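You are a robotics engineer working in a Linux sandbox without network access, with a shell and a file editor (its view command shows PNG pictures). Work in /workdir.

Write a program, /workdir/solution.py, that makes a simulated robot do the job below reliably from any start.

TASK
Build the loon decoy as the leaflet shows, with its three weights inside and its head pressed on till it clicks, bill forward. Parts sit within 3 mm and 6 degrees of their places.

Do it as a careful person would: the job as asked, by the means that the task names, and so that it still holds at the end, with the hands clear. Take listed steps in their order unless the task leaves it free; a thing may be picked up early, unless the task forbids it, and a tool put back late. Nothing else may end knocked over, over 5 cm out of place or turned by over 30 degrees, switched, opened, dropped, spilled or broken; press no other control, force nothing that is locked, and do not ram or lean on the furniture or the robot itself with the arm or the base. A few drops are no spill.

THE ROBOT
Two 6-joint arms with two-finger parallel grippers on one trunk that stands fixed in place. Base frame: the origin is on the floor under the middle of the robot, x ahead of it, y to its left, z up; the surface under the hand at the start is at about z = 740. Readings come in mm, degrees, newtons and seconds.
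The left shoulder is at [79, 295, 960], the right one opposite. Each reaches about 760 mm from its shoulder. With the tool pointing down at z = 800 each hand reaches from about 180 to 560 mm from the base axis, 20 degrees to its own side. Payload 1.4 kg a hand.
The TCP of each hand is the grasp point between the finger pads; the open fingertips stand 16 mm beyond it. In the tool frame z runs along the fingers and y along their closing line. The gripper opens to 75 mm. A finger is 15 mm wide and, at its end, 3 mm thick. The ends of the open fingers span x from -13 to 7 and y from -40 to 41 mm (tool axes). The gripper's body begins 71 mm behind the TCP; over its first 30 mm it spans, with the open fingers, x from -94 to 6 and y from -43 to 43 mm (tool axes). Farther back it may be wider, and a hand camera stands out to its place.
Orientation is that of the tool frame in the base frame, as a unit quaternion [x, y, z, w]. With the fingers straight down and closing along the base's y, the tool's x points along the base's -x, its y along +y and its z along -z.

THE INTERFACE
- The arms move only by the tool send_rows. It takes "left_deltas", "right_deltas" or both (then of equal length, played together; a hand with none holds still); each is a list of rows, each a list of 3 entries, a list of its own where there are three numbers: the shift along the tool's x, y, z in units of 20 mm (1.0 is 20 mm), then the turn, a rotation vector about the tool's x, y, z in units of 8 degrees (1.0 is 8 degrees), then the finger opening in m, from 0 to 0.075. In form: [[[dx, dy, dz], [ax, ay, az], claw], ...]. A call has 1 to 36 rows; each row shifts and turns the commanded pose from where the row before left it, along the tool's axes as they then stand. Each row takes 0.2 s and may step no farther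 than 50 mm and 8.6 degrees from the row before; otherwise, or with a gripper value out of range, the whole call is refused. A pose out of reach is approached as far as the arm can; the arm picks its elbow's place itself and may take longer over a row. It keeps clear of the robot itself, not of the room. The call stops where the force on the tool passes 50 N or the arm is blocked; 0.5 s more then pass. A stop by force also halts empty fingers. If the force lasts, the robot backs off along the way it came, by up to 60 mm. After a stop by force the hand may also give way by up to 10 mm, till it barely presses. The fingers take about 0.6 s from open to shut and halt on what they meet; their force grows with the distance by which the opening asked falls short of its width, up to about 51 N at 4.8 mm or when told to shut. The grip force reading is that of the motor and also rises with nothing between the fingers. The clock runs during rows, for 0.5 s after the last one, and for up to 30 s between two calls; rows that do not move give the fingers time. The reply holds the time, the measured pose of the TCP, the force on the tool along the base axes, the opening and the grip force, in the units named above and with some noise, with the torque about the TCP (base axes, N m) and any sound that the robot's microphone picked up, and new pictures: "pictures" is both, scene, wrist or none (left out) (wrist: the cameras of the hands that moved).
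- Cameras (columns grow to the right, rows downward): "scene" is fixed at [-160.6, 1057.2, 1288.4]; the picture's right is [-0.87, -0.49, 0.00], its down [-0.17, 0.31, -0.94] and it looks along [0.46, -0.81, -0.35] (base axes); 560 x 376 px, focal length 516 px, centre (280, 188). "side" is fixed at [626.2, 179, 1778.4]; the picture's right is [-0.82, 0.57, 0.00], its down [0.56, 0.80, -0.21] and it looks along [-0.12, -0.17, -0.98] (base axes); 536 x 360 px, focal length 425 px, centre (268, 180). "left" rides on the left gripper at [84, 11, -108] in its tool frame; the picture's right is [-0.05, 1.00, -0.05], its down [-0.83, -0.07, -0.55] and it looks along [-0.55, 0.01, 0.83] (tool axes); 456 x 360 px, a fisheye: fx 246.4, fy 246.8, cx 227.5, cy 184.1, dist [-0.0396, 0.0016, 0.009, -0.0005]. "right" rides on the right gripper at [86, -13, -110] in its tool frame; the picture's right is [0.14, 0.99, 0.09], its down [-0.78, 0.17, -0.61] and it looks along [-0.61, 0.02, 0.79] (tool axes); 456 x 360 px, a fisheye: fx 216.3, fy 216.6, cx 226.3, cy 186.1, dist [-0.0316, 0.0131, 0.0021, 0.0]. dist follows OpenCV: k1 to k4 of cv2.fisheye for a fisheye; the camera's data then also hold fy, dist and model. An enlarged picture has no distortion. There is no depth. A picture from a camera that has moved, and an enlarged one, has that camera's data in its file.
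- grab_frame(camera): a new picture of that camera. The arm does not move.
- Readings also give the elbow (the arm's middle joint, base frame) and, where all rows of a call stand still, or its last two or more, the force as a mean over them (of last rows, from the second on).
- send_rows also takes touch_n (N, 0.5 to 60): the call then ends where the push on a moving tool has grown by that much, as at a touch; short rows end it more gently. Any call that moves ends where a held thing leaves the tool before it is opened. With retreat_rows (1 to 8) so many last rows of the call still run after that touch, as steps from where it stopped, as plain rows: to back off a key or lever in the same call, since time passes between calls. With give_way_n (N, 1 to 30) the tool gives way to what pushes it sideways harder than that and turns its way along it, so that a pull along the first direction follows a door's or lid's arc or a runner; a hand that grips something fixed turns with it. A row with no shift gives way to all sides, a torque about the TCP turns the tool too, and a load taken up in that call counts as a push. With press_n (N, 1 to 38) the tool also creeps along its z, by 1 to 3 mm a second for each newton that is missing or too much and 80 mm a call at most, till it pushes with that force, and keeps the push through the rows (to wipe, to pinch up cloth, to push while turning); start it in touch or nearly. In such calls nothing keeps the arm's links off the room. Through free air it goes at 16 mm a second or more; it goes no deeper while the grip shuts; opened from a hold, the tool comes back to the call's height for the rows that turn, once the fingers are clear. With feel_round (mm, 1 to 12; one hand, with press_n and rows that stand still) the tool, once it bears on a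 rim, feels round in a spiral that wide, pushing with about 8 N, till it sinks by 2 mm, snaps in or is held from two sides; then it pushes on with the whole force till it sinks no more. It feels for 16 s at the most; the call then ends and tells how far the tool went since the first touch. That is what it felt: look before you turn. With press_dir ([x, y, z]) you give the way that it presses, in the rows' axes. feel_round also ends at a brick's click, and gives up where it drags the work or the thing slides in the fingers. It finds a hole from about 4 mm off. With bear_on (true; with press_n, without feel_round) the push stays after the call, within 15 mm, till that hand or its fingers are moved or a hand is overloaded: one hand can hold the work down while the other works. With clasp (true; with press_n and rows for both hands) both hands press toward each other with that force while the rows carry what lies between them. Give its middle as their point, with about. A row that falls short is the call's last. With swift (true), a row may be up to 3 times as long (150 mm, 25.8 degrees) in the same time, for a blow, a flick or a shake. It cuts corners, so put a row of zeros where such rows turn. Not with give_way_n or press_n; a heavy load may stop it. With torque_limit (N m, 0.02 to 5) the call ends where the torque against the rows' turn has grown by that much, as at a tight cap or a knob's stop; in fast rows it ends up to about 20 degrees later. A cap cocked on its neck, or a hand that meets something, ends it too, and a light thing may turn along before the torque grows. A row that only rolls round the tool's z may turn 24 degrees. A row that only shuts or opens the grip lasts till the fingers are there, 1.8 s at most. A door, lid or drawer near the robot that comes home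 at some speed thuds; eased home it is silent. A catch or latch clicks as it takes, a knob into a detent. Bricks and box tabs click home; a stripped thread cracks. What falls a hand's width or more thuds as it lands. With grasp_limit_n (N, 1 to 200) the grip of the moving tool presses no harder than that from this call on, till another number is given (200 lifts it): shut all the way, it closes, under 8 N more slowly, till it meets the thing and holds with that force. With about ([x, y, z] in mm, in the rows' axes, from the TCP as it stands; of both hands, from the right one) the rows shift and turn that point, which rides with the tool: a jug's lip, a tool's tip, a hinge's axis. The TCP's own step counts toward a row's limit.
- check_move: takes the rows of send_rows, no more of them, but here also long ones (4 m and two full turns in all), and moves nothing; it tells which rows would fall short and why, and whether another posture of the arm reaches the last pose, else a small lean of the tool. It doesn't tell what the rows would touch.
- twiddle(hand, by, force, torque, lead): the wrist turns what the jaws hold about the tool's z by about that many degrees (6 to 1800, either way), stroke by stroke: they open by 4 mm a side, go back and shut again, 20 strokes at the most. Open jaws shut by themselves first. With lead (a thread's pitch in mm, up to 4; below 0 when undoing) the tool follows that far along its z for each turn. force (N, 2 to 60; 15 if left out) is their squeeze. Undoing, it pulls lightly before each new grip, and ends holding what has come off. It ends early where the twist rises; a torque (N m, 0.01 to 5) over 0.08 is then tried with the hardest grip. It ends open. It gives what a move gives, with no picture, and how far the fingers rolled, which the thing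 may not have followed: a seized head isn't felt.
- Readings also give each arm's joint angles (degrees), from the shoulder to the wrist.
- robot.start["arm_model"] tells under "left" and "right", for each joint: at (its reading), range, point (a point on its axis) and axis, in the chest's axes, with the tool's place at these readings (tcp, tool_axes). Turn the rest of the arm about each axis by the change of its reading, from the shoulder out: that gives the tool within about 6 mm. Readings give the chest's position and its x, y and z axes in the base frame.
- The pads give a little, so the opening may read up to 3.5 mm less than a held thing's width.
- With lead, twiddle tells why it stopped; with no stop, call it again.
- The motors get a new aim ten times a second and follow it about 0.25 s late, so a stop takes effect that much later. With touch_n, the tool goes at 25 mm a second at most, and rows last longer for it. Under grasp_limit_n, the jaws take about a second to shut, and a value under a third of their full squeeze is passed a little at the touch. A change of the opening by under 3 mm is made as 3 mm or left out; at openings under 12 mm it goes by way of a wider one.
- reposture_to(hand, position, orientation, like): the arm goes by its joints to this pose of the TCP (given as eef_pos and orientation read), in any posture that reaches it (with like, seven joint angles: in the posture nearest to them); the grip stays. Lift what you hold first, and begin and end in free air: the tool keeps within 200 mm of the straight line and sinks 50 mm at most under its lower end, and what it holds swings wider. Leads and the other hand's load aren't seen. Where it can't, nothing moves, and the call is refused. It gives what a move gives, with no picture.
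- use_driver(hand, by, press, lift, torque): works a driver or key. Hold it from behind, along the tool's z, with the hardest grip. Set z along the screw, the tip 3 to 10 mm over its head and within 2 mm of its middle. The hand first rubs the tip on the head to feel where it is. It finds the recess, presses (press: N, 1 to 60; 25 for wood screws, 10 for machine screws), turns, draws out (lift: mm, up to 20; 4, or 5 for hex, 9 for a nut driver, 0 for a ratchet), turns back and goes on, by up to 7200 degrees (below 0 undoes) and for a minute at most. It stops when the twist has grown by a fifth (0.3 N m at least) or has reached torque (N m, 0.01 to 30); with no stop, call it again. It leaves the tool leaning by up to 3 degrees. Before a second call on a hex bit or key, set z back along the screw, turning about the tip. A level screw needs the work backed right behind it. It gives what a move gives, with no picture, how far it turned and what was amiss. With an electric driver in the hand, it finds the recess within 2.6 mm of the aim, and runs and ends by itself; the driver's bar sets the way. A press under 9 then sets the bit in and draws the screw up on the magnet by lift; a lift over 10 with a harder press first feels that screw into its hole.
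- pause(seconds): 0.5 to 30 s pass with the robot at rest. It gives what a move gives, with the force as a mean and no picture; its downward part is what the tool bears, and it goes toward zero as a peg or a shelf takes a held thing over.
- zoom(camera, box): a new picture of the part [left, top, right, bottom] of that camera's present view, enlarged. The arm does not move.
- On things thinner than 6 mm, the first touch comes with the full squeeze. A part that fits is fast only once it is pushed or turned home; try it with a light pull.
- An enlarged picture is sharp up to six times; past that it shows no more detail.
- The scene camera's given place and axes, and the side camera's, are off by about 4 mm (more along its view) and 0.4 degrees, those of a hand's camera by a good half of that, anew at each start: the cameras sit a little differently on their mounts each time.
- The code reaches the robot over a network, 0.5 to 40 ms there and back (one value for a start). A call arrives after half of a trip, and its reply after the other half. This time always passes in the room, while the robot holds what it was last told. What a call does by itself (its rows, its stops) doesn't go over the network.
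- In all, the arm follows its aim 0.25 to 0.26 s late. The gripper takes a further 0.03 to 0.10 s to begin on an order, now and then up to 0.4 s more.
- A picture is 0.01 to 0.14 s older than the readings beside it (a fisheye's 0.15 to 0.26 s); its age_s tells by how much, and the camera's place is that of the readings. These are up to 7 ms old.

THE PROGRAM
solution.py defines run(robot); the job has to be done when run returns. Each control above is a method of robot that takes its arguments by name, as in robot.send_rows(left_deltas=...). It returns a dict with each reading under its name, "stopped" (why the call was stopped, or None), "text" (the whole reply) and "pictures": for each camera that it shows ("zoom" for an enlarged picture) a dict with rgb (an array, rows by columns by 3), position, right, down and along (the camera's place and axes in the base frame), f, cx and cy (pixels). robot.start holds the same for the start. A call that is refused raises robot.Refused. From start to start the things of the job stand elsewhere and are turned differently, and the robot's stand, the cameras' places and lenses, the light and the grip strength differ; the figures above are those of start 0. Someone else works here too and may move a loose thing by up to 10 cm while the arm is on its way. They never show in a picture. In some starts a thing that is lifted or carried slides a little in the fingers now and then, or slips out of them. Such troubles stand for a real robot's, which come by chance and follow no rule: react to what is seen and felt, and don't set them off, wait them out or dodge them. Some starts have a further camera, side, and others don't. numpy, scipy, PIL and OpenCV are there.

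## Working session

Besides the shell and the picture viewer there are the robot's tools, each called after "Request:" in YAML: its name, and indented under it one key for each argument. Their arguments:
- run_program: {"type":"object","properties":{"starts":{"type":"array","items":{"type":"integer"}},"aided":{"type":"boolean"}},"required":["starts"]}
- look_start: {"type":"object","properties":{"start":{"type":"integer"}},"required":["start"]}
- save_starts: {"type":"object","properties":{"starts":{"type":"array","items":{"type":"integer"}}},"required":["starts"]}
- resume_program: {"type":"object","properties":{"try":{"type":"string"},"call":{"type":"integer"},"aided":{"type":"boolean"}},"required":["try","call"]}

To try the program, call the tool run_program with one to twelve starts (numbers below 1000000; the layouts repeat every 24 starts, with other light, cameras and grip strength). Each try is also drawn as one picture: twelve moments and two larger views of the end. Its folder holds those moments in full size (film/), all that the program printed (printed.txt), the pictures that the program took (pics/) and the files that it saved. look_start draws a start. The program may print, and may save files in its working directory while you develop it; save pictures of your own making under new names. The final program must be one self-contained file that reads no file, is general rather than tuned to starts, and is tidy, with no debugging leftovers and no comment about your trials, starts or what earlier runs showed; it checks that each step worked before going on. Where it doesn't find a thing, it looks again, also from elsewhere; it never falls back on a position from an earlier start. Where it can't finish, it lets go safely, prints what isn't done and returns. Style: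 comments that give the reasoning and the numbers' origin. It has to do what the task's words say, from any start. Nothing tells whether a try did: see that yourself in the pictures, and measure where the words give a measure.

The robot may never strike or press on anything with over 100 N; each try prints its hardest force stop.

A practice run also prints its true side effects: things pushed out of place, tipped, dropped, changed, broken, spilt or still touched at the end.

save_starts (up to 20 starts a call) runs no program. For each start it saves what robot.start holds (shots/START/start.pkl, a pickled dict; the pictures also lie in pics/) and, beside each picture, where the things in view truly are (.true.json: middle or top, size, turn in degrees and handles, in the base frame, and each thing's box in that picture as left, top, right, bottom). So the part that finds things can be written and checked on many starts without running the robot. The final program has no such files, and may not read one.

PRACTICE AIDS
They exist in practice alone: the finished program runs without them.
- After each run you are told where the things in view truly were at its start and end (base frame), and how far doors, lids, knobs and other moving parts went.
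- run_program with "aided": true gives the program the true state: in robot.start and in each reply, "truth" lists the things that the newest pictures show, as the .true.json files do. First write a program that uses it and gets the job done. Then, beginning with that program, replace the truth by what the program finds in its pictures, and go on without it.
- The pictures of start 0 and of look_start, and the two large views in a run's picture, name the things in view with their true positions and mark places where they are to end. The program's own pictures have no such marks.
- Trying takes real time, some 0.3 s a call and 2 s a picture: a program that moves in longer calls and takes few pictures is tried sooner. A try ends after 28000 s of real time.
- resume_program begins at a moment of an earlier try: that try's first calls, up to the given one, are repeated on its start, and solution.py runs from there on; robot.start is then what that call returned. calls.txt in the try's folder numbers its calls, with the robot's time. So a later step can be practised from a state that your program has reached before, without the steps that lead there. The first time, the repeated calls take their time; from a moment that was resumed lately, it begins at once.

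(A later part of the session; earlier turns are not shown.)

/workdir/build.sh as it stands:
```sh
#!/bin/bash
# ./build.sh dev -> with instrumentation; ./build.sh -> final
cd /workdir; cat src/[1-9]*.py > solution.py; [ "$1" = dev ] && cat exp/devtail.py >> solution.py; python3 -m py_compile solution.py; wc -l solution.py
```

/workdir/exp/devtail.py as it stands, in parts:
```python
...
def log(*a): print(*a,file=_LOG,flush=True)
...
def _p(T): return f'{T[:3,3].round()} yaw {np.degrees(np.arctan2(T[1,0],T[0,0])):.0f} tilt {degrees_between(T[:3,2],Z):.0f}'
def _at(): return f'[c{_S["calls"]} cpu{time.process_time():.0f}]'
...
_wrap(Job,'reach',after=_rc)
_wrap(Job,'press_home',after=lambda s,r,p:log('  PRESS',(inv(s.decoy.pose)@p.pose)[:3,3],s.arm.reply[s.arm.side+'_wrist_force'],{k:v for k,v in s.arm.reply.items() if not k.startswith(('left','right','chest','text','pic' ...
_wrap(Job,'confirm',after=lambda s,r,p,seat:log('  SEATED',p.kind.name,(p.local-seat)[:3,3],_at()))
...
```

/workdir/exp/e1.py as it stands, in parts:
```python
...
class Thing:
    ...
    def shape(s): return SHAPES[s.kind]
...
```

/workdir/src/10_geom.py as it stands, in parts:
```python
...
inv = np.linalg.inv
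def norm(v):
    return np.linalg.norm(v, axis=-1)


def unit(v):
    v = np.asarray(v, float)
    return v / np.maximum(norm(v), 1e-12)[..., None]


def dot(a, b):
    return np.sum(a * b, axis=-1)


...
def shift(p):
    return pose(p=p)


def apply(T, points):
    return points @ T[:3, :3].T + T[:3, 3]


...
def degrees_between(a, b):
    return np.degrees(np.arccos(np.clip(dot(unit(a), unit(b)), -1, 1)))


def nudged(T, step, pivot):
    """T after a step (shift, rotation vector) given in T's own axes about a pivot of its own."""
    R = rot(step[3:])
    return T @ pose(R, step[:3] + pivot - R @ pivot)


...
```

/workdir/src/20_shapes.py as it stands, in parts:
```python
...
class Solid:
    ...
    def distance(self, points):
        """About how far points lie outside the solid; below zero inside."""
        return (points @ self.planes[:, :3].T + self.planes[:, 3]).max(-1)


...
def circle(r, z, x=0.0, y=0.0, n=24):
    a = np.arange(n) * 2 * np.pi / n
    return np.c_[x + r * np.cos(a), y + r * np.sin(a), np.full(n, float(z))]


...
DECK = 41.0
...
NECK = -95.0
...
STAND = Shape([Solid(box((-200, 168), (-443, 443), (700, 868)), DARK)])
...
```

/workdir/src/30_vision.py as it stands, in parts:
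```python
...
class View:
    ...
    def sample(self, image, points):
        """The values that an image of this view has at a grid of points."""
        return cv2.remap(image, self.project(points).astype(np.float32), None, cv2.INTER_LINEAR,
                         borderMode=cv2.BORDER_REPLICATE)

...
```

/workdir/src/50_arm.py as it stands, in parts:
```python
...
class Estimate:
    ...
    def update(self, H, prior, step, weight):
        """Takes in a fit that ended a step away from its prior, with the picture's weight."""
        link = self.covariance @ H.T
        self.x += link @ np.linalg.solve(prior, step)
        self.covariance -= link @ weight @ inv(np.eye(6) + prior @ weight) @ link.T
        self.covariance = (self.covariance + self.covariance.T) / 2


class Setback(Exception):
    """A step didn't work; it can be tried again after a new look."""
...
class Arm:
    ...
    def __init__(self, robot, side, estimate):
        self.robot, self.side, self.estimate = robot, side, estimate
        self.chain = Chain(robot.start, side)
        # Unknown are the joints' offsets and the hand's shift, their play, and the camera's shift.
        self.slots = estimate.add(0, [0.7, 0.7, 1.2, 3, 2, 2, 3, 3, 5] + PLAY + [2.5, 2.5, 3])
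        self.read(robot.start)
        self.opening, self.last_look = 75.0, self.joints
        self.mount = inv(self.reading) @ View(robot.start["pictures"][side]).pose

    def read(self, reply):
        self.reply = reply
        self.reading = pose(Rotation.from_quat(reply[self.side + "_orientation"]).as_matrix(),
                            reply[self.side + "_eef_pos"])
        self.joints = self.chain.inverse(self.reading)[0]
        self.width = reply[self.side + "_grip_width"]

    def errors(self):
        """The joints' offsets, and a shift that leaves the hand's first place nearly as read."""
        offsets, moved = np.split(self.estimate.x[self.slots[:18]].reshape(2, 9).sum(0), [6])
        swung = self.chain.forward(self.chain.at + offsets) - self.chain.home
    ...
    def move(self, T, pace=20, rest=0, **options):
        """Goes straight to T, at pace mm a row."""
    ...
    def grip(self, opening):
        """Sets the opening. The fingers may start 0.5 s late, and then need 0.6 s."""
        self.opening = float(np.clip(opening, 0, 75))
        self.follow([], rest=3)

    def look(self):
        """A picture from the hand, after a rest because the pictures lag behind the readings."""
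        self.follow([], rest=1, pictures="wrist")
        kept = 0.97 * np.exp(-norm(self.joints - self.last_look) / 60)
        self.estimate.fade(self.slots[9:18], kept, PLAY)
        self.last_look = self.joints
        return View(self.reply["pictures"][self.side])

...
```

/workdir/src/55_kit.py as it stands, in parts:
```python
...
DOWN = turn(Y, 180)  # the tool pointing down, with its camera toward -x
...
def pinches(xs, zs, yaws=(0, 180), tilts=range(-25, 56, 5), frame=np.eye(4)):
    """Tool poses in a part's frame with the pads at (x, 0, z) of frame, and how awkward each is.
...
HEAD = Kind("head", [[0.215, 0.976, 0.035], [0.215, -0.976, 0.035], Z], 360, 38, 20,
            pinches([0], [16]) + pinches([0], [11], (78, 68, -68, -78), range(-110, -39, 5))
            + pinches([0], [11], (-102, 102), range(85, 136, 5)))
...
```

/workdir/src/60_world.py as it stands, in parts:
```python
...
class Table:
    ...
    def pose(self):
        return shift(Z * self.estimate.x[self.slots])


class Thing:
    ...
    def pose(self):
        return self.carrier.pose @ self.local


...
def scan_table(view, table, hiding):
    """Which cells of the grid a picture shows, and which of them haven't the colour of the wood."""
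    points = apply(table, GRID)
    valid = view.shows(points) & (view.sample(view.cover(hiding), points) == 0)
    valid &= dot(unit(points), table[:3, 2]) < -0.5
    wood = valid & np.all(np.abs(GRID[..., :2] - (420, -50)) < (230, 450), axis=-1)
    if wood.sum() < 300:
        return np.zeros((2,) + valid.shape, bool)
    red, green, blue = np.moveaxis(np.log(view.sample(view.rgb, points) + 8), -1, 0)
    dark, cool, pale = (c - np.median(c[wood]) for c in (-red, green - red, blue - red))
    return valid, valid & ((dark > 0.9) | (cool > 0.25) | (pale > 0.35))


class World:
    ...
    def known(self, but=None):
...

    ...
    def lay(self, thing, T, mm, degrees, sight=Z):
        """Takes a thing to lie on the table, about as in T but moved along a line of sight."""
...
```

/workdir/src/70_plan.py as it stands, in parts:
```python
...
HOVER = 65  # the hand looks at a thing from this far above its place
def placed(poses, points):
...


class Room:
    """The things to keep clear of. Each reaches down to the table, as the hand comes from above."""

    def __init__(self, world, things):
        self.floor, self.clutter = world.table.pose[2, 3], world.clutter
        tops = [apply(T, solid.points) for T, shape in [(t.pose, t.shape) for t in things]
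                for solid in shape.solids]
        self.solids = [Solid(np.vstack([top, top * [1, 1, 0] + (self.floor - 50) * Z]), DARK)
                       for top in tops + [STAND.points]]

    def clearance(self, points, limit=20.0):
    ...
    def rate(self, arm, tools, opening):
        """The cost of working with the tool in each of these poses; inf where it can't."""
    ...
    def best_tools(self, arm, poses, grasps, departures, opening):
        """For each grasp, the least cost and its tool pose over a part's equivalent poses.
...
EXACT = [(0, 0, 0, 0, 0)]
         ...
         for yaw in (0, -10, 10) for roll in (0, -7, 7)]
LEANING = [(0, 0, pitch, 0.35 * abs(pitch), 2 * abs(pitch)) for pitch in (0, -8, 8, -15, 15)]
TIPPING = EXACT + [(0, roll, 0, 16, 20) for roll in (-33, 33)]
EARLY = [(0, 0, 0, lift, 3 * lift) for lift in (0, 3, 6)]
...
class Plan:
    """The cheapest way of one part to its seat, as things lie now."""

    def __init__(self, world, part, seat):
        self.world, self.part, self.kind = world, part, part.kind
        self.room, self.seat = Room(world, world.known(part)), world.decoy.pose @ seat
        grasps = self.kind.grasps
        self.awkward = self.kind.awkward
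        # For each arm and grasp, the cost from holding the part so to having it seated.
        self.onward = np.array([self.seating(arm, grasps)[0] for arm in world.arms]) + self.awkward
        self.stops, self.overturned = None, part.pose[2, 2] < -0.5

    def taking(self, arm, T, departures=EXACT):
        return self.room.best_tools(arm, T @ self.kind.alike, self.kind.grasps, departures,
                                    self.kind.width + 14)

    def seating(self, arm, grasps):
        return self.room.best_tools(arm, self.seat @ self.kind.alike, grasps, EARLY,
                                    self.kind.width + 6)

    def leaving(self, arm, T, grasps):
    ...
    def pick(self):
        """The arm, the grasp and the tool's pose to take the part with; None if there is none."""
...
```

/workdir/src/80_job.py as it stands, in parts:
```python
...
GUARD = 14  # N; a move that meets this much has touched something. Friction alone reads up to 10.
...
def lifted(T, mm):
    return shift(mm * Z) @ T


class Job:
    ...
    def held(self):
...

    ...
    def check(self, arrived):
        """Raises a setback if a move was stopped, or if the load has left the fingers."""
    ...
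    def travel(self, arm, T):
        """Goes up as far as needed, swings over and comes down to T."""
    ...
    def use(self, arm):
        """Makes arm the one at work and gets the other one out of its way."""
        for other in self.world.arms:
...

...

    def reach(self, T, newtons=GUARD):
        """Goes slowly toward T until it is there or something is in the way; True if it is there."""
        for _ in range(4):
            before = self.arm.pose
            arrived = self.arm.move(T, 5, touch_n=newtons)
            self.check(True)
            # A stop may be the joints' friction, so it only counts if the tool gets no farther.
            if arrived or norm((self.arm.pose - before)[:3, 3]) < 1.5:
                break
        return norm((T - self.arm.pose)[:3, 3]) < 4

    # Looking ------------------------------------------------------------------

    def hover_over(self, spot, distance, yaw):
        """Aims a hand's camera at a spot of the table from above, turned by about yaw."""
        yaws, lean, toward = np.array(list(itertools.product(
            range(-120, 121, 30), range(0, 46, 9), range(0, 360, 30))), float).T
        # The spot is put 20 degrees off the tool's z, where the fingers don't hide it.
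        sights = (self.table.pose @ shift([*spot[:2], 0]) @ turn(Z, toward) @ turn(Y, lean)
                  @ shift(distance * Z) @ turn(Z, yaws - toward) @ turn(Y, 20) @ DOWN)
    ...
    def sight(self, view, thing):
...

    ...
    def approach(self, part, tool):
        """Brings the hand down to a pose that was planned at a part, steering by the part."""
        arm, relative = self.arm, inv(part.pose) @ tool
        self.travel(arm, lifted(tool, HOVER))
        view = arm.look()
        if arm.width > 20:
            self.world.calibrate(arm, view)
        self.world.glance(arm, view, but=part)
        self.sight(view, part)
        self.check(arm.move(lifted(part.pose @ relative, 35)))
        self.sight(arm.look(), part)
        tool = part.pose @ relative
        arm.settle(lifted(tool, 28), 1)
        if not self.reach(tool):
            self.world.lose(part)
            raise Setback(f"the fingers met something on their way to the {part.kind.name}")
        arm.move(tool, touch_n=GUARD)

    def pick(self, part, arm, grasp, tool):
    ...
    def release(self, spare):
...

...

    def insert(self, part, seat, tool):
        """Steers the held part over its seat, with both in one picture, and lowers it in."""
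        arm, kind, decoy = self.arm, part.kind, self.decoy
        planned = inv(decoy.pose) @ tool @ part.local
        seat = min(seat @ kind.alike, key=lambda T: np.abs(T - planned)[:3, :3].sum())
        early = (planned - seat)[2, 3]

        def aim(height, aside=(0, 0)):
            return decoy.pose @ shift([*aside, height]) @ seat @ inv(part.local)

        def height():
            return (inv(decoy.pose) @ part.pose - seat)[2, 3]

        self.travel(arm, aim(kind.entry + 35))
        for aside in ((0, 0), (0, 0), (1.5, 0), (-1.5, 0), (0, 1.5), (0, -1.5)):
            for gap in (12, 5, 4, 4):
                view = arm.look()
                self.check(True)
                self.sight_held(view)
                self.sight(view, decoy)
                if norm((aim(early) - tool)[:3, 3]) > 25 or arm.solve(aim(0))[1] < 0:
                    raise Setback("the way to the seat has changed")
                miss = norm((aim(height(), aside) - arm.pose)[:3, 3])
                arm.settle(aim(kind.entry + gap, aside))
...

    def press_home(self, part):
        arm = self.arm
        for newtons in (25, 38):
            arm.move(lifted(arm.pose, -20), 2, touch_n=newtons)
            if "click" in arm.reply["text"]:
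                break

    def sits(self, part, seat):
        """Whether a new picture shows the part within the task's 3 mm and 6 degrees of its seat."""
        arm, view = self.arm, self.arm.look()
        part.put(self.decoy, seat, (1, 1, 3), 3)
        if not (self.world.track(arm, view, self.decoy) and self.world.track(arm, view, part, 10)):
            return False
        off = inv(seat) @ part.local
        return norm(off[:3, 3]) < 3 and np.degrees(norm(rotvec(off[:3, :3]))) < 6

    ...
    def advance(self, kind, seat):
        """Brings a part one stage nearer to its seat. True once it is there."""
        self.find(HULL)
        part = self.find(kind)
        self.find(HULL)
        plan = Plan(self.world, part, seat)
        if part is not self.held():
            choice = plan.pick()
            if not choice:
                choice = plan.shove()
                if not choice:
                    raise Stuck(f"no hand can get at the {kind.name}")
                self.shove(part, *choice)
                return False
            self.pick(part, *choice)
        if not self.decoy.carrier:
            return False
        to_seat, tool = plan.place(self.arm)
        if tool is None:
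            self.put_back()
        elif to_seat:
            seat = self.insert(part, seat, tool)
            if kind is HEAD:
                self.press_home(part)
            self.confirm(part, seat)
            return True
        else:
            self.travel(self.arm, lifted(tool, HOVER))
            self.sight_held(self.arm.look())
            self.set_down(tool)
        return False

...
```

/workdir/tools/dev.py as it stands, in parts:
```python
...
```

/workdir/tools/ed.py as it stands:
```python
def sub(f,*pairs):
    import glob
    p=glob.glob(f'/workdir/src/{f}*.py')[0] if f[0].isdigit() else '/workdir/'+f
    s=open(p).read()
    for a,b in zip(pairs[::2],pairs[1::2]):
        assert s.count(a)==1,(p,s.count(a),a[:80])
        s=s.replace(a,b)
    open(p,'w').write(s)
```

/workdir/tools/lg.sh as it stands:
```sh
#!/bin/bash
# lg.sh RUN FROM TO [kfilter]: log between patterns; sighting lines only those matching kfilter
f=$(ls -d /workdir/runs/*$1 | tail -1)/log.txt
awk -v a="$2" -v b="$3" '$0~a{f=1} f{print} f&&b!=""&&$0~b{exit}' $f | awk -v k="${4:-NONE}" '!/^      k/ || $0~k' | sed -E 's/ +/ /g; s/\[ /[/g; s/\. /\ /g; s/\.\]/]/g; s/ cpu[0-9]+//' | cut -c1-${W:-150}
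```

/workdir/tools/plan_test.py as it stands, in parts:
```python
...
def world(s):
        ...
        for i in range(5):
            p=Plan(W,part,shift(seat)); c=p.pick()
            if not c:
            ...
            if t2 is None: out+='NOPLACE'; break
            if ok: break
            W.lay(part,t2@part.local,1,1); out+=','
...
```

View /workdir/v/a.png

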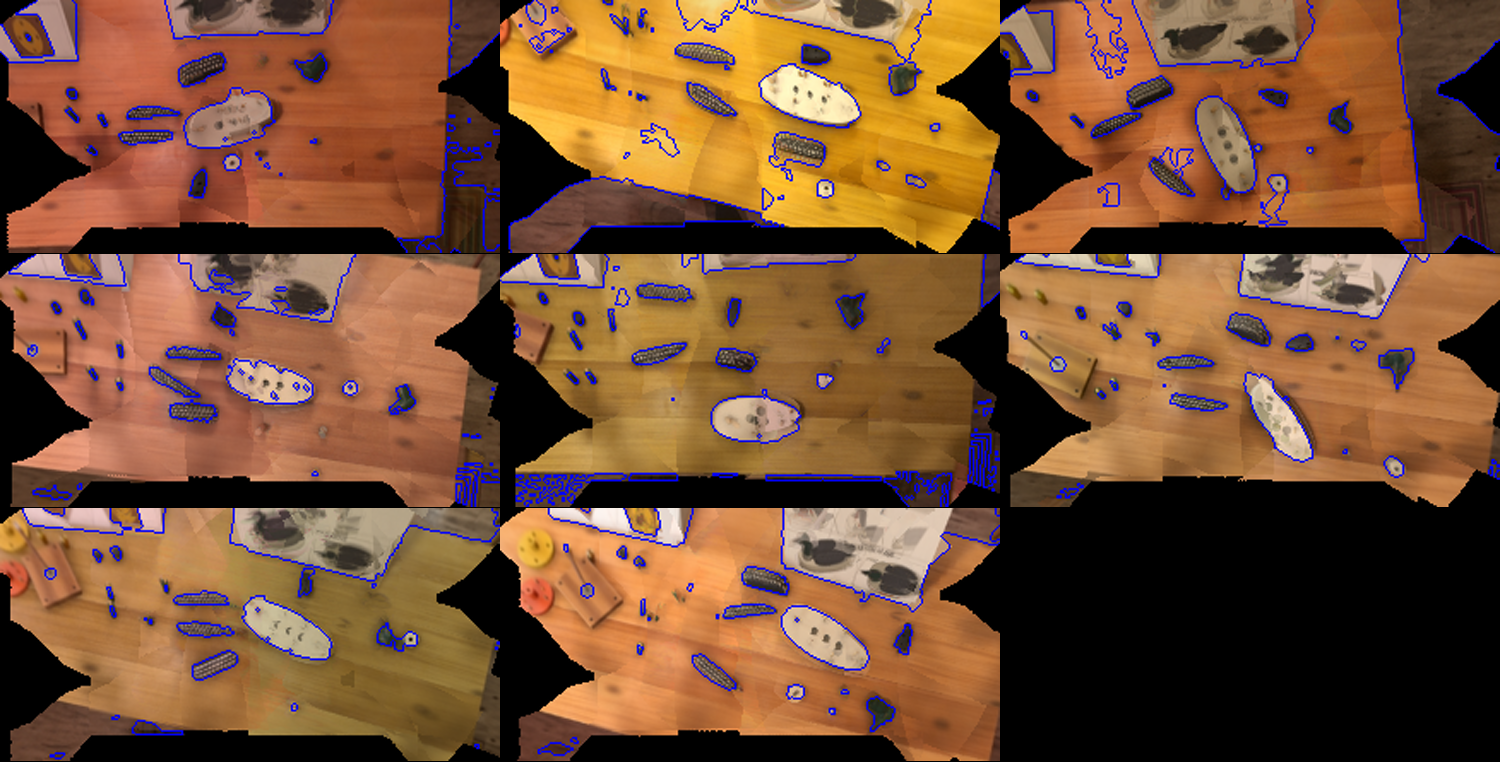

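```bash
cd /workdir && python3 - <<'E'
exec(open('tools/ed.py').read())
sub('60','''    red, green, blue = np.moveaxis(np.log(view.sample(view.rgb, points) + 8), -1, 0)
    dark, cool, pale = (c - np.median(c[wood]) for c in (-red, green - red, blue - red))
    return valid, valid & ((dark > 0.9) | (cool > 0.25) | (pale > 0.35))
''','''    red, green, blue = np.moveaxis(view.sample(view.rgb, points) + 8, -1, 0)
    dark, cool, pale = (c - np.median(c[wood]) for c in (-np.log(red), green / red, blue / red))
    return valid, valid & ((dark > 0.9) | (cool > 0.18) | (pale > 0.19))
''')
sub('50','''        self.read(robot.start)
''','''        self.sounds = ""
        self.read(robot.start)
''','''"_grip_width"]
''','''"_grip_width"]
        self.force = np.array(reply[self.side + "_wrist_force"])
        self.sounds += " ".join(line for line in reply["text"].split("\\n") if "heard" in line)
''')
sub('70','''    def __init__(self, world, things):
        self.floor, self.clutter = world.table.pose[2, 3], world.clutter
        tops = [apply(T, solid.points) for T, shape in [(t.pose, t.shape) for t in things]
                for solid in shape.solids]
''','''    def __init__(self, world, things, towed=np.eye(4)):
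        self.floor, self.clutter = world.table.pose[2, 3], world.clutter
        poses = [towed @ thing.pose if thing is world.decoy else thing.pose for thing in things]
        tops = [apply(T, s.points) for T, thing in zip(poses, things) for s in thing.shape.solids]
''',"for pitch in (0, -8, 8, -15, 15)]","for pitch in (0, -3, 3)]",
'''    """The cheapest way of one part to its seat, as things lie now."""

    def __init__(self, world, part, seat):
        self.world, self.part, self.kind = world, part, part.kind
        self.room, self.seat = Room(world, world.known(part)), world.decoy.pose @ seat
        grasps = self.kind.grasps
        self.awkward = self.kind.awkward
''','''    """The cheapest way of one part to its seat, as things lie now or after towing the decoy."""

    def __init__(self, world, part, seat, towed=np.eye(4)):
        self.world, self.part, self.kind = world, part, part.kind
        self.room = Room(world, world.known(part), towed)
        self.seat = towed @ world.decoy.pose @ seat
        # The bill juts out beyond the hull, so it may meet the robot's stand.
        self.blocked = STAND.solids[0].distance(apply(self.seat, part.shape.points)).min() < 5
        grasps, self.awkward = self.kind.grasps, self.kind.awkward
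''','''        return self.room.best_tools(arm, self.seat @ self.kind.alike, grasps, EARLY,
                                    self.kind.width + 6)
''','''        cost, tools = self.room.best_tools(arm, self.seat @ self.kind.alike, grasps,
                                           EXACT if self.kind is HEAD else EARLY, self.kind.width + 6)
        return cost + (np.inf if self.blocked else 0), tools
''')
open('src/70_plan.py','a').write('''def plan_tow(world, part, seat, cost_now):
    """How to tow the decoy by its neck peg to where the seat is easier to get at, if there is a way.

    Gives the arm with its tool's first and last pose.
    """
    decoy, room, rest = world.decoy, Room(world, world.known()), Room(world, world.known(world.decoy))
    peg = decoy.pose @ shift([NECK, 0, DECK])
    firsts = peg @ np.array([tool for tool, _ in pinches([0], [27], range(0, 360, 15))])
    taking = [room.rate(arm, firsts, 34) for arm in world.arms]
    outline, middle, ways = apply(decoy.pose, decoy.shape.solids[0].points), decoy.pose[:3, 3], []

    def towed(step):
        return nudged(np.eye(4), step, middle)

    for length in (0, 35, 70, 105, 140):
        for way, angle in itertools.product(circle(length, 0, n=12 if length else 1), (0, -0.5, 0.5)):
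            step = np.r_[way, 0, 0, angle]
            swept = placed(np.array([towed(share * step) for share in np.linspace(0, 1, 9)]), outline)
            gap, intrusion = rest.clearance(swept).min(-1), rest.intrusion(swept).max(-1)
            if gap.min() >= min(gap[0] - 1, 5) and intrusion.max() < intrusion[0] + 2:
                after = Plan(world, part, seat, towed(step))
                for arm, cost in zip(world.arms, taking):
                    cost = (cost + after.room.rate(arm, towed(step) @ firsts, 34)) / 2
                    first = firsts[cost.argmin()]
                    if after.onward.min() < cost_now - 25 and np.isfinite(cost.min()):
                        ways.append((cost.min() + after.onward.min() + 0.1 * length + 10 * abs(angle),
                                     arm, first, towed(step) @ first))
        if ways and min(way[0] for way in ways) < 35:
            break
    return min(ways, key=lambda way: way[0])[1:] if ways else None


''')
s=open('src/80_job.py').read()
a=s.index('    def reach('); b=s.index('    # Looking')
s=s[:a]+'''    def reach(self, T, mm=2.5):
        """Goes slowly toward T until it is within mm or something is in the way; False if it is."""
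        arm = self.arm
        way, force = unit((T - arm.pose)[:3, 3]), arm.force
        for _ in range(4):
            before = arm.pose
            # A stop may be the joints' friction, so it only counts if the tool gets no farther.
            stopped = not arm.move(T, 5, touch_n=GUARD) and norm((arm.pose - before)[:3, 3]) < 1.5
            self.check(True)
            left = norm((T - arm.pose)[:3, 3])
            if left < mm or stopped or dot(force - arm.force, way) > 0.6 * GUARD:
                break
        return left < 5

'''+s[b:]
a=s.index('    def press_home('); b=s.index('    def sits(')
s=s[:a]+'''    def press_home(self):
        """Presses the head down, a few newtons more each time, until it clicks."""
        arm = self.arm
        for _ in range(14):
            if "snap" in arm.sounds or "click" in arm.sounds or arm.force[2] > 46:
                break
            if not arm.move(lifted(arm.pose, -2.5)):
                break
        for _ in range(8):
            if arm.force[2] > 12:
                arm.move(lifted(arm.pose, arm.force[2] / 5))
        if "snap" not in arm.sounds and "click" not in arm.sounds:
            raise Setback("the head didn't click")

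'''+s[b:]
open('src/80_job.py','w').write(s)
sub('80','''        if not self.reach(tool):
''','''        if not self.reach(tool, 1.5):
''','''        arm.move(tool, touch_n=GUARD)
''','',"self.press_home(part)","self.press_home()",
'''        self.travel(arm, aim(kind.entry + 35))
''','''        self.travel(arm, aim(kind.entry + 35))
        arm.sounds = ""
''',
'''    def insert(self''','''    def tow(self, arm, first, last):
        """Draws the decoy along the table by its neck peg."""
        self.use(arm)
        arm.opening = 34.0
        self.approach(self.decoy, first)
        arm.grip(0)
        before = arm.pose
        arm.move(last @ inv(first) @ before, 5, touch_n=2 * GUARD)
        self.world.lay(self.decoy, arm.pose @ inv(before) @ self.decoy.pose, 10, 8)
        self.release(22)
        self.check(arm.move(lifted(arm.pose, HOVER), 10))
        self.sight(arm.look(), self.decoy)

    def insert(self''',
'''        if part is not self.held():
''','''        if part is not self.held():
            choice = plan.onward.min() > 60 and plan_tow(self.world, part, seat, plan.onward.min())
            if choice:
                self.tow(*choice)
                return False
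''')
sub('exp/devtail.py',"after=lambda s,r,p:log('  PRESS',(inv(s.decoy.pose)@p.pose)[:3,3],s.arm.reply[s.arm.side+'_wrist_force'],{k:v for k,v in s.arm.reply.items() if not k.startswith(('left','right','chest','text','pic'))}))",
"before=lambda s:_S.update(pc=_S['calls']),after=lambda s,r:log('  PRESS',(inv(s.decoy.pose)@s.held().pose)[:3,3],[round(r[s.arm.side+'_wrist_force'][2]) if 'heard' not in r['text'] else '*%d'%r[s.arm.side+'_wrist_force'][2] for n,r,t in s.arm.robot.rec[_S['pc']-1:]]))\n_wrap(Job,'tow',before=lambda s,arm,a,b:log('  tow',arm.side,_p(s.decoy.pose),'->',_p(b@inv(a)@s.decoy.pose),'| tool',_p(a@DOWN),_at()))")
sub('tools/plan_test.py',"p=Plan(W,part,shift(seat)); c=p.pick()","""p=Plan(W,part,shift(seat)); m=p.onward.min(); out+=f'<{m:.0f}>'*int(m>25)
            c=m>60 and plan_tow(W,part,shift(seat),m)
            if c: W.lay(W.decoy,c[2]@inv(c[1])@W.decoy.pose,1,1); out+='TOW,'; continue
            c=p.pick()""","if ok: break","if ok: out+=f'>{degrees_between(t2[:3,2],-Z):.0f}'*(kind is HEAD); break")
E
./build.sh dev; export OMP_NUM_THREADS=1; (python3 tools/plan_test.py $(seq 0 11) > /tmp/a.txt 2>&1 &  python3 tools/plan_test.py $(seq 12 23) > /tmp/b.txt 2>&1; wait); cat /tmp/a.txt /tmp/b.txt
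```

```text
1779 solution.py
 0 wi:l20 wi:l5 we:r45(129) we:<29>l15 we:<31>r20 ta:r0 ba:<30>l36(86) co:l0 he:SHOVE38,SHOVE23,SHOVE23,SHOVE23,SHOVE23, 23s
 1 wi:l0,r0 wi:l0 we:r0 we:r20 we:r0 ta:r17 ba:r36(83) co:r5 he:r48(141)>40 7s
 2 wi:<32>l30 wi:l20 we:<29>r0 we:<29>r0 we:r30 ta:SHOVE83,l30,r0 ba:<33>l30 co:r10 he:SHOVE23,SHOVE23,SHOVE23,SHOVE23,SHOVE23, 30s
 3 wi:<29>l30 wi:r10 we:<31>l20 we:<30>r15 we:<29>r15 ta:SHOVE83,l30,r0 ba:<30>l30 co:l20 he:SHOVE23,SHOVE23,SHOVE23,SHOVE23,SHOVE23, 32s
 4 wi:<62>TOW,l9,r15 wi:l0,r0 we:<29>r15 we:r10 we:r5 ta:r25(61) ba:<28>r10 co:r25 he:SHOVE23,SHOVE23,SHOVE23,SHOVE23,SHOVE23, 29s
 5 wi:l9(99),r10 wi:r30 we:r25(88),r10 we:r5 we:r25 ta:SHOVE38,r26 ba:r5 co:r20 he:SHOVE23,SHOVE23,SHOVE23,SHOVE23,SHOVE23, 35s
 6 wi:r31(75) wi:r5 we:r20 we:r0 we:r0 ta:r0 ba:r45(149) co:r5 he:SHOVE23,SHOVE23,SHOVE23,SHOVE23,SHOVE23, 29s
 7 wi:<27>SHOVE53,<27>r35 wi:r0 we:<29>r0 we:r0 we:r0 ta:r15 ba:SHOVE53,SHOVE23,r36 co:r5 he:SHOVE23,SHOVE23,SHOVE23,SHOVE23,SHOVE23, 47s
 8 wi:r25 wi:r10 we:r15 we:r0 we:r0 ta:r0 ba:r10 co:r0 he:SHOVE23,SHOVE23,SHOVE23,SHOVE23,SHOVE23, 29s
 9 wi:l10(65),r0 wi:r10 we:r5 we:r15 we:r0 ta:r35 ba:l7(107),r0 co:r40(114) he:r2(172),r48>40 12s
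10 wi:l15 wi:l30 we:r0 we:r0 we:r0 ta:r0 ba:l31(109) co:r0 he:r2(164),l48>40 7s
11 wi:l0 wi:l0 we:r35(68) we:r25 we:r25 ta:r21 ba:l0 co:l10 he:SHOVE23,SHOVE23,SHOVE23,SHOVE23,SHOVE23, 27s
12 wi:SHOVE83,l31,r5 wi:r35 we:<30>r15 we:<28>r10 we:r10 ta:SHOVE68,r35 ba:<30>r20 co:r25 he:SHOVE23,SHOVE23,SHOVE23,SHOVE23,SHOVE23, 31s
13 wi:l10 wi:l0 we:l10 we:l0 we:r5 ta:r30(80),l0 ba:l0 co:l15 he:SHOVE23,SHOVE23,SHOVE23,SHOVE23,SHOVE23, 30s
14 wi:l0 wi:l0 we:r5 we:l30 we:r20 ta:r0(70),l15 ba:SHOVE83,l30 co:r0 he:SHOVE83,SHOVE23,SHOVE23,SHOVE23,SHOVE23, 25s
15 wi:l0 wi:l0 we:l20 we:l20 we:l0 ta:l30(104),l10 ba:l15 co:l20 he:SHOVE23,SHOVE23,SHOVE23,SHOVE23,SHOVE23, 26s
16 wi:l0 wi:l0 we:l40(88) we:r0 we:r20 ta:r10 ba:SHOVE68,l30 co:r0 he:r12(170),l48>40 12s
17 wi:l0 wi:l0 we:<26>r0 we:r0 we:r0 ta:l41(180),l0 ba:l36(100) co:r20 he:r2(166),r48>40 11s
18 wi:l10 wi:l5 we:r10 we:r5 we:r0 ta:SHOVE53,r30,l0 ba:l17(74) co:l40(100) he:r2(175),r48>40 14s
19 wi:l0 wi:l0 we:r30(68) we:l15 we:r20 ta:r0(68),r15 ba:<25>l30 co:l15 he:SHOVE23,SHOVE23,SHOVE38,SHOVE23,SHOVE23, 24s
20 wi:l0 wi:l0 we:r0 we:r0 we:r0 ta:r10 ba:r50(241),l0 co:r5 he:<inf>TOW,r13,l48>40 11s
21 wi:l0(63),r10 wi:l20 we:r10 we:r5 we:r0 ta:SHOVE83,l30,r0 ba:r20 co:r20 he:SHOVE23,SHOVE23,SHOVE23,SHOVE23,SHOVE23, 34s
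22 wi:l35(64) wi:l5 we:<29>l15 we:r10 we:r30 ta:r36(74) ba:<25>l17 co:r25 he:SHOVE23,SHOVE23,SHOVE23,SHOVE23,SHOVE23, 25s
23 wi:SHOVE83,l35 wi:l0 we:r45(136) we:r0 we:r0 ta:SHOVE83,l36,r0 ba:r25 co:r5 he:SHOVE23,SHOVE23,SHOVE23,SHOVE23,SHOVE23, 29s
```

```bash
cd /workdir && python3 - <<'E'
exec(open('tools/ed.py').read())
sub('70',"for pitch in (0, -3, 3)]","for pitch in (0, -5, 5)]")
sub('55',"range(-110, -39, 5)","range(-110, -34, 5)")
E
./build.sh dev; export OMP_NUM_THREADS=1; (python3 tools/plan_test.py $(seq 0 11) > /tmp/a.txt 2>&1 &  python3 tools/plan_test.py $(seq 12 23) > /tmp/b.txt 2>&1; wait); cat /tmp/a.txt /tmp/b.txt | sed -E 's/ wi.* he/ he/' | tr '\n' '|'
```

```text
1779 solution.py
 0 he:r29(233),r48,l5>5 8s| 1 he:r48(141)>40 7s| 2 he:r2(185),l48,l15>15 13s| 3 he:r2(179),l48,l10>10 12s| 4 he:r48(184),r30>30 11s| 5 he:r48(157),r25>25 13s| 6 he:r48(133),r10>10 8s| 7 he:r22(197),l48,r10>10 41s| 8 he:r2(173),l48,r0>0 10s| 9 he:r2(172),r48>40 15s|10 he:r48(126),r0>0 6s|11 he:r48(135),l10>10 6s|12 he:r22(217),r48,r30>30 15s|13 he:r2(185),l48,l20>20 11s|14 he:SHOVE83,r32,l48,l0>0 16s|15 he:r27(198),r48,l0>0 13s|16 he:r12(170),l48>40 15s|17 he:r2(166),r48>40 14s|18 he:r2(175),r48>40 16s|19 he:r7(192),r48,l0>0 13s|20 he:<inf>TOW,r48,r0>0 10s|21 he:r48(139),l5>5 14s|22 he:r48(128),l0>0 6s|23 he:r27(197),l48,l0>0 19s|
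```

Request:
run_program:
  starts: [20,1,2,4]
  aided: true

```text
start 20: the program ran to its end; ended at 842 s after 576 calls; force stops 0; side effects: none; picture: runs/017_start20/film.png
truly, at the start (base frame, mm): decoy hull middle [307.0, -22.0, 772.0], turned -5.0 degrees; decoy wing middle [528.0, 214.0, 745.0], turned -77.0 degrees; decoy wing middle [353.0, 178.0, 745.0], turned -65.0 degrees; ballast weight middle [496.0, -203.0, 747.0], turned -123.0 degrees; ballast weight middle [457.0, -340.0, 747.0], turned 1.0 degrees; ballast weight middle [306.0, -258.0, 747.0], turned -101.0 degrees; decoy back middle [629.0, 55.0, 756.0], turned 82.0 degrees; decoy tail middle [511.0, -60.0, 745.0], turned 49.0 degrees; striped collar middle [257.0, -267.0, 741.0], turned -56.0 degrees; decoy head middle [501.0, -501.0, 746.0], turned -88.0 degrees; reel rung middle [466.0, 322.0, 763.0], turned -65.0 degrees; reel rung middle [396.0, 381.0, 763.0], turned -37.0 degrees; reel rung middle [548.0, 343.0, 763.0], turned -96.0 degrees; reel rung middle [473.0, 408.0, 763.0], turned -114.0 degrees
truly, at the end (base frame, mm): decoy hull middle [339.0, -20.0, 772.0], turned -31.0 degrees; decoy wing middle [373.0, 5.0, 785.0], turned -31.0 degrees; decoy wing middle [332.0, -61.0, 785.0], turned -32.0 degrees; ballast weight middle [308.0, -1.0, 775.0], turned -4.0 degrees; ballast weight middle [341.0, -21.0, 775.0], turned 16.0 degrees; ballast weight middle [373.0, -41.0, 775.0], turned 165.0 degrees; decoy back middle [341.0, -20.0, 796.0], turned -32.0 degrees; decoy tail middle [435.0, -78.0, 785.0], turned -31.0 degrees; striped collar middle [258.0, 29.0, 781.0], turned 6.0 degrees; decoy head middle [231.0, 46.0, 824.0], turned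 -32.0 degrees; reel rung middle [396.0, 381.0, 763.0], turned -37.0 degrees; reel wall plate middle [470.0, 568.0, 796.0], turned -88.0 degrees; reel rung middle [473.0, 408.0, 763.0], turned -114.0 degrees
Trying again: the wing+ isn't where it was
Trying again: the head isn't where it was
Trying again: the head isn't where it was
Trying again: the head isn't where it was

start 1: the program ran to its end; ended at 666 s after 488 calls; force stops 0; side effects: none; picture: runs/017_start1/film.png
truly, at the start (base frame, mm): decoy hull middle [369.0, -114.0, 783.0], turned -141.0 degrees; decoy wing middle [530.0, 161.0, 757.0], turned -86.0 degrees; decoy wing middle [409.0, 121.0, 757.0], turned -99.0 degrees; ballast weight middle [570.0, -338.0, 758.0], turned -172.0 degrees; ballast weight middle [600.0, -277.0, 758.0], turned -68.0 degrees; ballast weight middle [283.0, -308.0, 758.0], turned -86.0 degrees; decoy back middle [615.0, -21.0, 767.0], turned -109.0 degrees; decoy tail middle [581.0, -170.0, 757.0], turned 102.0 degrees; striped collar middle [245.0, -444.0, 753.0], turned 154.0 degrees; decoy head middle [506.0, -440.0, 758.0], turned 0.0 degrees; reel rung middle [432.0, 388.0, 775.0], turned -107.0 degrees; reel rung middle [457.0, 352.0, 775.0], turned -144.0 degrees; reel wall plate middle [507.0, 504.0, 808.0], turned -111.0 degrees; reel rung middle [597.0, 355.0, 775.0], turned -64.0 degrees; reel rung middle [587.0, 244.0, 775.0], turned -110.0 degrees; axle spacer middle [653.0, 450.0, 752.0], turned -111.0 degrees
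truly, at the end (base frame, mm): decoy hull middle [366.0, -112.0, 783.0], turned -137.0 degrees; decoy wing middle [382.0, -151.0, 797.0], turned -137.0 degrees; decoy wing middle [329.0, -94.0, 797.0], turned -137.0 degrees; ballast weight middle [337.0, -140.0, 786.0], turned 32.0 degrees; ballast weight middle [392.0, -88.0, 786.0], turned -82.0 degrees; ballast weight middle [364.0, -114.0, 786.0], turned -82.0 degrees; decoy back middle [364.0, -115.0, 807.0], turned -138.0 degrees; decoy tail middle [284.0, -189.0, 797.0], turned -136.0 degrees; striped collar middle [435.0, -47.0, 793.0], turned 139.0 degrees; decoy head middle [458.0, -25.0, 837.0], turned -137.0 degrees; reel rung middle [432.0, 388.0, 775.0], turned -107.0 degrees; reel rung middle [457.0, 352.0, 775.0], turned -144.0 degrees; reel wall plate middle [507.0, 504.0, 808.0], turned -111.0 degrees
Trying again: the weight isn't where it was

start 2: the program ran to its end; ended at 873 s after 569 calls; force stops 0; side effects: none; picture: runs/017_start2/film.png
truly, at the start (base frame, mm): decoy hull middle [506.0, -66.0, 770.0], turned -71.0 degrees; decoy wing middle [487.0, 207.0, 744.0], turned -81.0 degrees; decoy wing middle [346.0, 190.0, 744.0], turned -109.0 degrees; ballast weight middle [334.0, -357.0, 745.0], turned 9.0 degrees; ballast weight middle [316.0, -90.0, 745.0], turned 4.0 degrees; ballast weight middle [642.0, -205.0, 745.0], turned -109.0 degrees; decoy back middle [591.0, 188.0, 754.0], turned 125.0 degrees; decoy tail middle [623.0, -12.0, 744.0], turned -114.0 degrees; striped collar middle [344.0, -182.0, 740.0], turned -23.0 degrees; decoy head middle [580.0, -402.0, 745.0], turned 149.0 degrees; reel rung middle [371.0, 360.0, 762.0], turned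 -80.0 degrees; reel rung middle [432.0, 364.0, 762.0], turned -31.0 degrees; reel rung middle [377.0, 481.0, 762.0], turned -98.0 degrees; reel knob middle [549.0, 399.0, 742.0], turned -46.0 degrees
truly, at the end (base frame, mm): decoy hull middle [507.0, -66.0, 770.0], turned -71.0 degrees; decoy wing middle [548.0, -68.0, 784.0], turned -71.0 degrees; decoy wing middle [475.0, -93.0, 784.0], turned -71.0 degrees; ballast weight middle [520.0, -104.0, 773.0], turned -107.0 degrees; ballast weight middle [495.0, -33.0, 773.0], turned -63.0 degrees; ballast weight middle [507.0, -68.0, 773.0], turned -87.0 degrees; decoy back middle [508.0, -69.0, 794.0], turned 109.0 degrees; decoy tail middle [542.0, -172.0, 784.0], turned -71.0 degrees; striped collar middle [476.0, 25.0, 780.0], turned -19.0 degrees; decoy head middle [465.0, 54.0, 822.0], turned -71.0 degrees; reel rung middle [377.0, 481.0, 762.0], turned -98.0 degrees; reel rung middle [371.0, 360.0, 762.0], turned -80.0 degrees; reel wall plate middle [441.0, 602.0, 795.0], turned -76.0 degrees; reel rung middle [432.0, 364.0, 762.0], turned -31.0 degrees
Trying again: the wing- slipped out of the fingers
Trying again: the wing- slipped out of the fingers
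Trying again: the tail isn't where it was
Trying again: the head slipped out of the fingers
Trying again: the head isn't where it was

start 4: the program ran to its end; ended at 742 s after 526 calls; force stops 0; side effects: none; picture: runs/017_start4/film.png
truly, at the start (base frame, mm): decoy hull middle [514.0, -112.0, 776.0], turned -78.0 degrees; decoy wing middle [590.0, 114.0, 750.0], turned -97.0 degrees; decoy wing middle [516.0, 191.0, 750.0], turned -76.0 degrees; ballast weight middle [370.0, -109.0, 751.0], turned 44.0 degrees; ballast weight middle [499.0, -405.0, 751.0], turned -107.0 degrees; ballast weight middle [442.0, -358.0, 751.0], turned 125.0 degrees; decoy back middle [356.0, 90.0, 760.0], turned -90.0 degrees; decoy tail middle [621.0, -133.0, 750.0], turned -106.0 degrees; striped collar middle [525.0, -350.0, 745.0], turned 139.0 degrees; decoy head middle [343.0, -288.0, 751.0], turned 28.0 degrees; reel rung middle [365.0, 357.0, 768.0], turned -86.0 degrees; reel rung middle [476.0, 333.0, 768.0], turned -109.0 degrees
truly, at the end (base frame, mm): decoy hull middle [517.0, -111.0, 776.0], turned -105.0 degrees; decoy wing middle [550.0, -136.0, 790.0], turned -105.0 degrees; decoy wing middle [475.0, -116.0, 790.0], turned -105.0 degrees; ballast weight middle [526.0, -76.0, 779.0], turned 13.0 degrees; ballast weight middle [516.0, -112.0, 779.0], turned -5.0 degrees; ballast weight middle [506.0, -149.0, 779.0], turned 180.0 degrees; decoy back middle [516.0, -112.0, 800.0], turned -106.0 degrees; decoy tail middle [488.0, -219.0, 790.0], turned -105.0 degrees; striped collar middle [540.0, -19.0, 785.0], turned 93.0 degrees; decoy head middle [549.0, 11.0, 829.0], turned -105.0 degrees; reel rung middle [361.0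, 474.0, 768.0], turned -69.0 degrees; reel wall plate middle [409.0, 617.0, 801.0], turned -34.0 degrees; reel rung middle [365.0, 357.0, 768.0], turned -86.0 degrees; pegged disc middle [421.0, 782.0, 752.0], turned -88.0 degrees
Trying again: the fingers met something on their way to the tail
Trying again: the head isn't where it was
```

```bash
cd /workdir; cp solution.py exp/sol_017.py; for s in 20 1 2 4; do grep -hE "PRESS|TRUTH|END|heard" runs/017_start$s/log.txt | sed -E 's/ +/ /g'; done; tools/lg.sh 017_start2 "ADVANCE wing-" "" | grep -B5 "slipped" | grep -v "LOSE\|ADVANCE"
```

```text
 ! heard: snap
 PRESS [-94.6 0.3 58.6] [11]
TRUTH wing [16 39 40] 0/0; wing [ 15 -39 40] -1/0; weig [-36 0 28] 27/0; weig [ 2 0 28] 47/0; weig [40 0 28] -164/0; back [ 2 1 40] -1/0; tail [112 0 40] 0/0; coll [-95 0 40] 37/0; head [-127 1 56] -1/0
END done 9 [c574 cpu78] pics 135
 ! heard: snap
 PRESS [-96.2 -3.1 57.3] [8, 11, 12, 14, 14, 15, '*13', 14, 10]
TRUTH wing [15 39 40] 0/0; wing [ 15 -38 40] 0/0; weig [40 1 28] 169/0; weig [-35 0 28] 55/0; weig [ 3 0 28] 55/0; back [ 4 1 40] -1/0; tail [112 0 40] 1/0; coll [-95 0 40] -84/0; head [-127 -1 56] 0/2
END done 9 [c486 cpu54] pics 108
 ! heard: snap
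 PRESS [-94.4 -0.6 57. ] [6]
TRUTH wing [15 38 40] 0/0; wing [ 15 -39 40] 0/0; weig [40 0 28] -36/0; weig [-35 -1 28] 8/0; weig [ 2 -1 28] -16/0; back [ 3 0 40] -180/0; tail [112 -1 40] 0/0; coll [-96 0 40] 52/0; head [-127 -1 55] 0/1
END done 9 [c567 cpu94] pics 137
 ! heard: snap
 PRESS [-95.5 0.2 55.5] [10, 11, '*10']
TRUTH wing [16 38 40] 0/0; wing [ 16 -39 41] 0/0; weig [-36 0 28] 118/0; weig [ 1 -1 28] 100/0; weig [40 -1 28] -75/0; back [ 1 -1 41] -1/0; tail [112 0 41] 0/0; coll [-95 -2 40] -162/0; head [-126 -1 56] 0/1
END done 9 [c524 cpu67] pics 122
 reach True [-0.9 0.1 -1 ] F [0.3, 0.4, 0.5]
 width 31.9
 insert tool [465 -65 799] yaw -72 tilt 20 slack 29 [c119]
 ! stopped in row 2 (left hand): the held thing left the tool
 SETBACK the wing- slipped out of the fingers [c120]
--
 FOUND wing- [357 190 734] yaw -114 tilt 0
 pick left [357 190 734] yaw -114 tilt 0 | tool [375 230 756] yaw -114 tilt 20 roll 0 pad [-40 0 12.5] slack 14 [c126]
 reach True [0.4 -0.4 1.3] F [0.4, 0.3, 0.9]
 ! stopped in row 4 (left hand): the held thing left the tool
 SETBACK the wing- slipped out of the fingers [c135]
--
 pick left [374 -257 753] yaw -162 tilt 88 | tool [368 -239 760] yaw -72 tilt 48 roll -0 pad [0 0 11] slack 56 [c475]
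 reach True [0.1 0.1 0.6] F [-1.1, 0.8, 1.7]
 ! stopped in row 5 (left hand): the held thing left the tool
 SETBACK the head slipped out of the fingers [c487]
```

```bash
cd /workdir && for s in 20 1 2 4; do echo == $s; W=120 tools/lg.sh 017_start$s "ADVANCE" "" "mm" | grep -v "tips" | awk '{a[NR]=$0} /FOUND/&&w{print; w=0} /SETBACK.*(where|met)/{for(i=NR-4;i<=NR;i++) if(a[i]!~/LOSE/) print a[i]; w=1}' ; done
```

```text
== 20
 k26 wing+ mm0 sup 0.03 sh 1.00 sur 0.7 [-0.6 -0.4 -0.5] [-0.1 -0.1 0.1]
 k26 wing+ mm25 sup 0.02 sh 1.00 sur 0.5 [-0.5 -0.3 -0.5] [-0.1 -0.1 0.1]
 k26 wing+ mm25L sup 0.19 sh 0.92 sur 2.3 [10.9 29.3 0.1] [-0 0 -7.2]
 SETBACK the wing+ isn't where it was [c53]
 FOUND wing+ [596 215 735] yaw -74 tilt 0
 k104 head mm0 sup 0.04 sh 1.00 sur 0.5 [-2.5 -1.7 0 ] [0 0 1.4]
 k104 head mm25 sup 0.12 sh 1.00 sur 2.9 [-11.5 -10.2 0.2] [0.1 0.1 -1.3]
 k104 head mm25L sup 0.24 sh 0.86 sur 2.1 [-32.4 -9.3 0.1] [0.1 0 -0.3]
 SETBACK the head isn't where it was [c430]
 FOUND head [343 -380 756] yaw 6 tilt 88
 k115 head mm0 sup 0.03 sh 1.00 sur 0.1 [-0.4 -0.1 -0 ] [0 0 0.6]
 k115 head mm25 sup 0.19 sh 0.95 sur 4.7 [-17.3 -18.9 0.8] [0.1 0.7 -2.5]
 k115 head mm25L sup 0.20 sh 0.95 sur 1.7 [-18.5 -19 0.3] [0 0.1 -1 ]
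 SETBACK the head isn't where it was [c479]
 FOUND head [342 -393 756] yaw -24 tilt 88
 k122 head mm0 sup 0.06 sh 1.00 sur 0.5 [-0.8 2.6 -0 ] [0 -0 -2.2]
 k122 head mm25 sup 0.14 sh 0.98 sur 3.5 [-15.7 -13.7 0.6] [0.1 0.5 3.4]
 k122 head mm25L sup 0.17 sh 0.93 sur 1.5 [-21.3 -13.3 0.1] [0 0 3.5]
 SETBACK the head isn't where it was [c508]
 FOUND head [335 -385 755] yaw -17 tilt 88
== 1
 k50 weight mm0 sup 0.53 sh 1.00 sur 0.9 [0.4 0.6 0 ] [0.3 -0 -0 ]
 k50 weight mm25 sup 0.54 sh 1.00 sur 0.9 [0.4 0.6 -0.1] [0.2 -0 -0 ]
 k50 weight mm25L sup 0.60 sh 1.00 sur 0.6 [0.5 0.9 0.2] [0.3 -0.1 1.3]
 SETBACK the weight isn't where it was [c201]
 FOUND weight [570 -336 743] yaw -151 tilt 0
== 2
 k85 tail mm0 sup 0.15 sh 1.00 sur 0.4 [-3.2 1.4 0.1] [0 -0 3.5]
 k85 tail mm25 sup 0.19 sh 1.00 sur 1.9 [-11 -22.1 0 ] [0 0 -12.6]
 k85 tail mm25L sup 0.16 sh 1.00 sur 1.5 [-10.7 -22.6 -0.2] [-0.1 0.1 -13.2]
 SETBACK the tail isn't where it was [c295]
 FOUND tail [585 8 733] yaw -91 tilt 1
 k128 head mm0 sup 0.14 sh 1.00 sur 1.4 [4.4 -3.1 -0.8] [-0.1 -0 -3.4]
 k128 head mm25 sup 0.40 sh 1.00 sur 2.8 [3.3 -14.3 0.8] [-0.2 0.3 12.9]
 k128 head mm25L sup 0.43 sh 1.00 sur 2.1 [3.5 -16.1 1.2] [-0.1 0.3 16.1]
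 SETBACK the head isn't where it was [c522]
 FOUND head [422 199 733] yaw 23 tilt 0
== 4
 k75 tail mm0 sup 0.95 sh 1.00 sur 1.3 [-0.2 -0.7 1.3] [0.1 0.1 0.3]
 k76 tail mm0 sup 0.98 sh 1.00 sur 2.8 [-1.9 -0.7 1.5] [0.2 -0.1 0.4]
 reach False [3 0.1 4.4] F [-4.7, -0.5, 0.7]
 SETBACK the fingers met something on their way to the tail [c296]
 FOUND tail [623 -131 737] yaw -106 tilt 0
 k108 head mm0 sup 0.56 sh 1.00 sur 1.2 [-0.4 -0.7 0.8] [0.1 0.1 0.3]
 k108 head mm25 sup 0.56 sh 1.00 sur 1.2 [-0.4 -0.7 0.8] [0.2 0.1 0.3]
 k108 head mm25L sup 0.58 sh 1.00 sur 0.7 [-0.3 -0.6 0.9] [0.2 0.3 0.2]
 SETBACK the head isn't where it was [c448]
 FOUND head [314 -437 757] yaw -162 tilt 88
```

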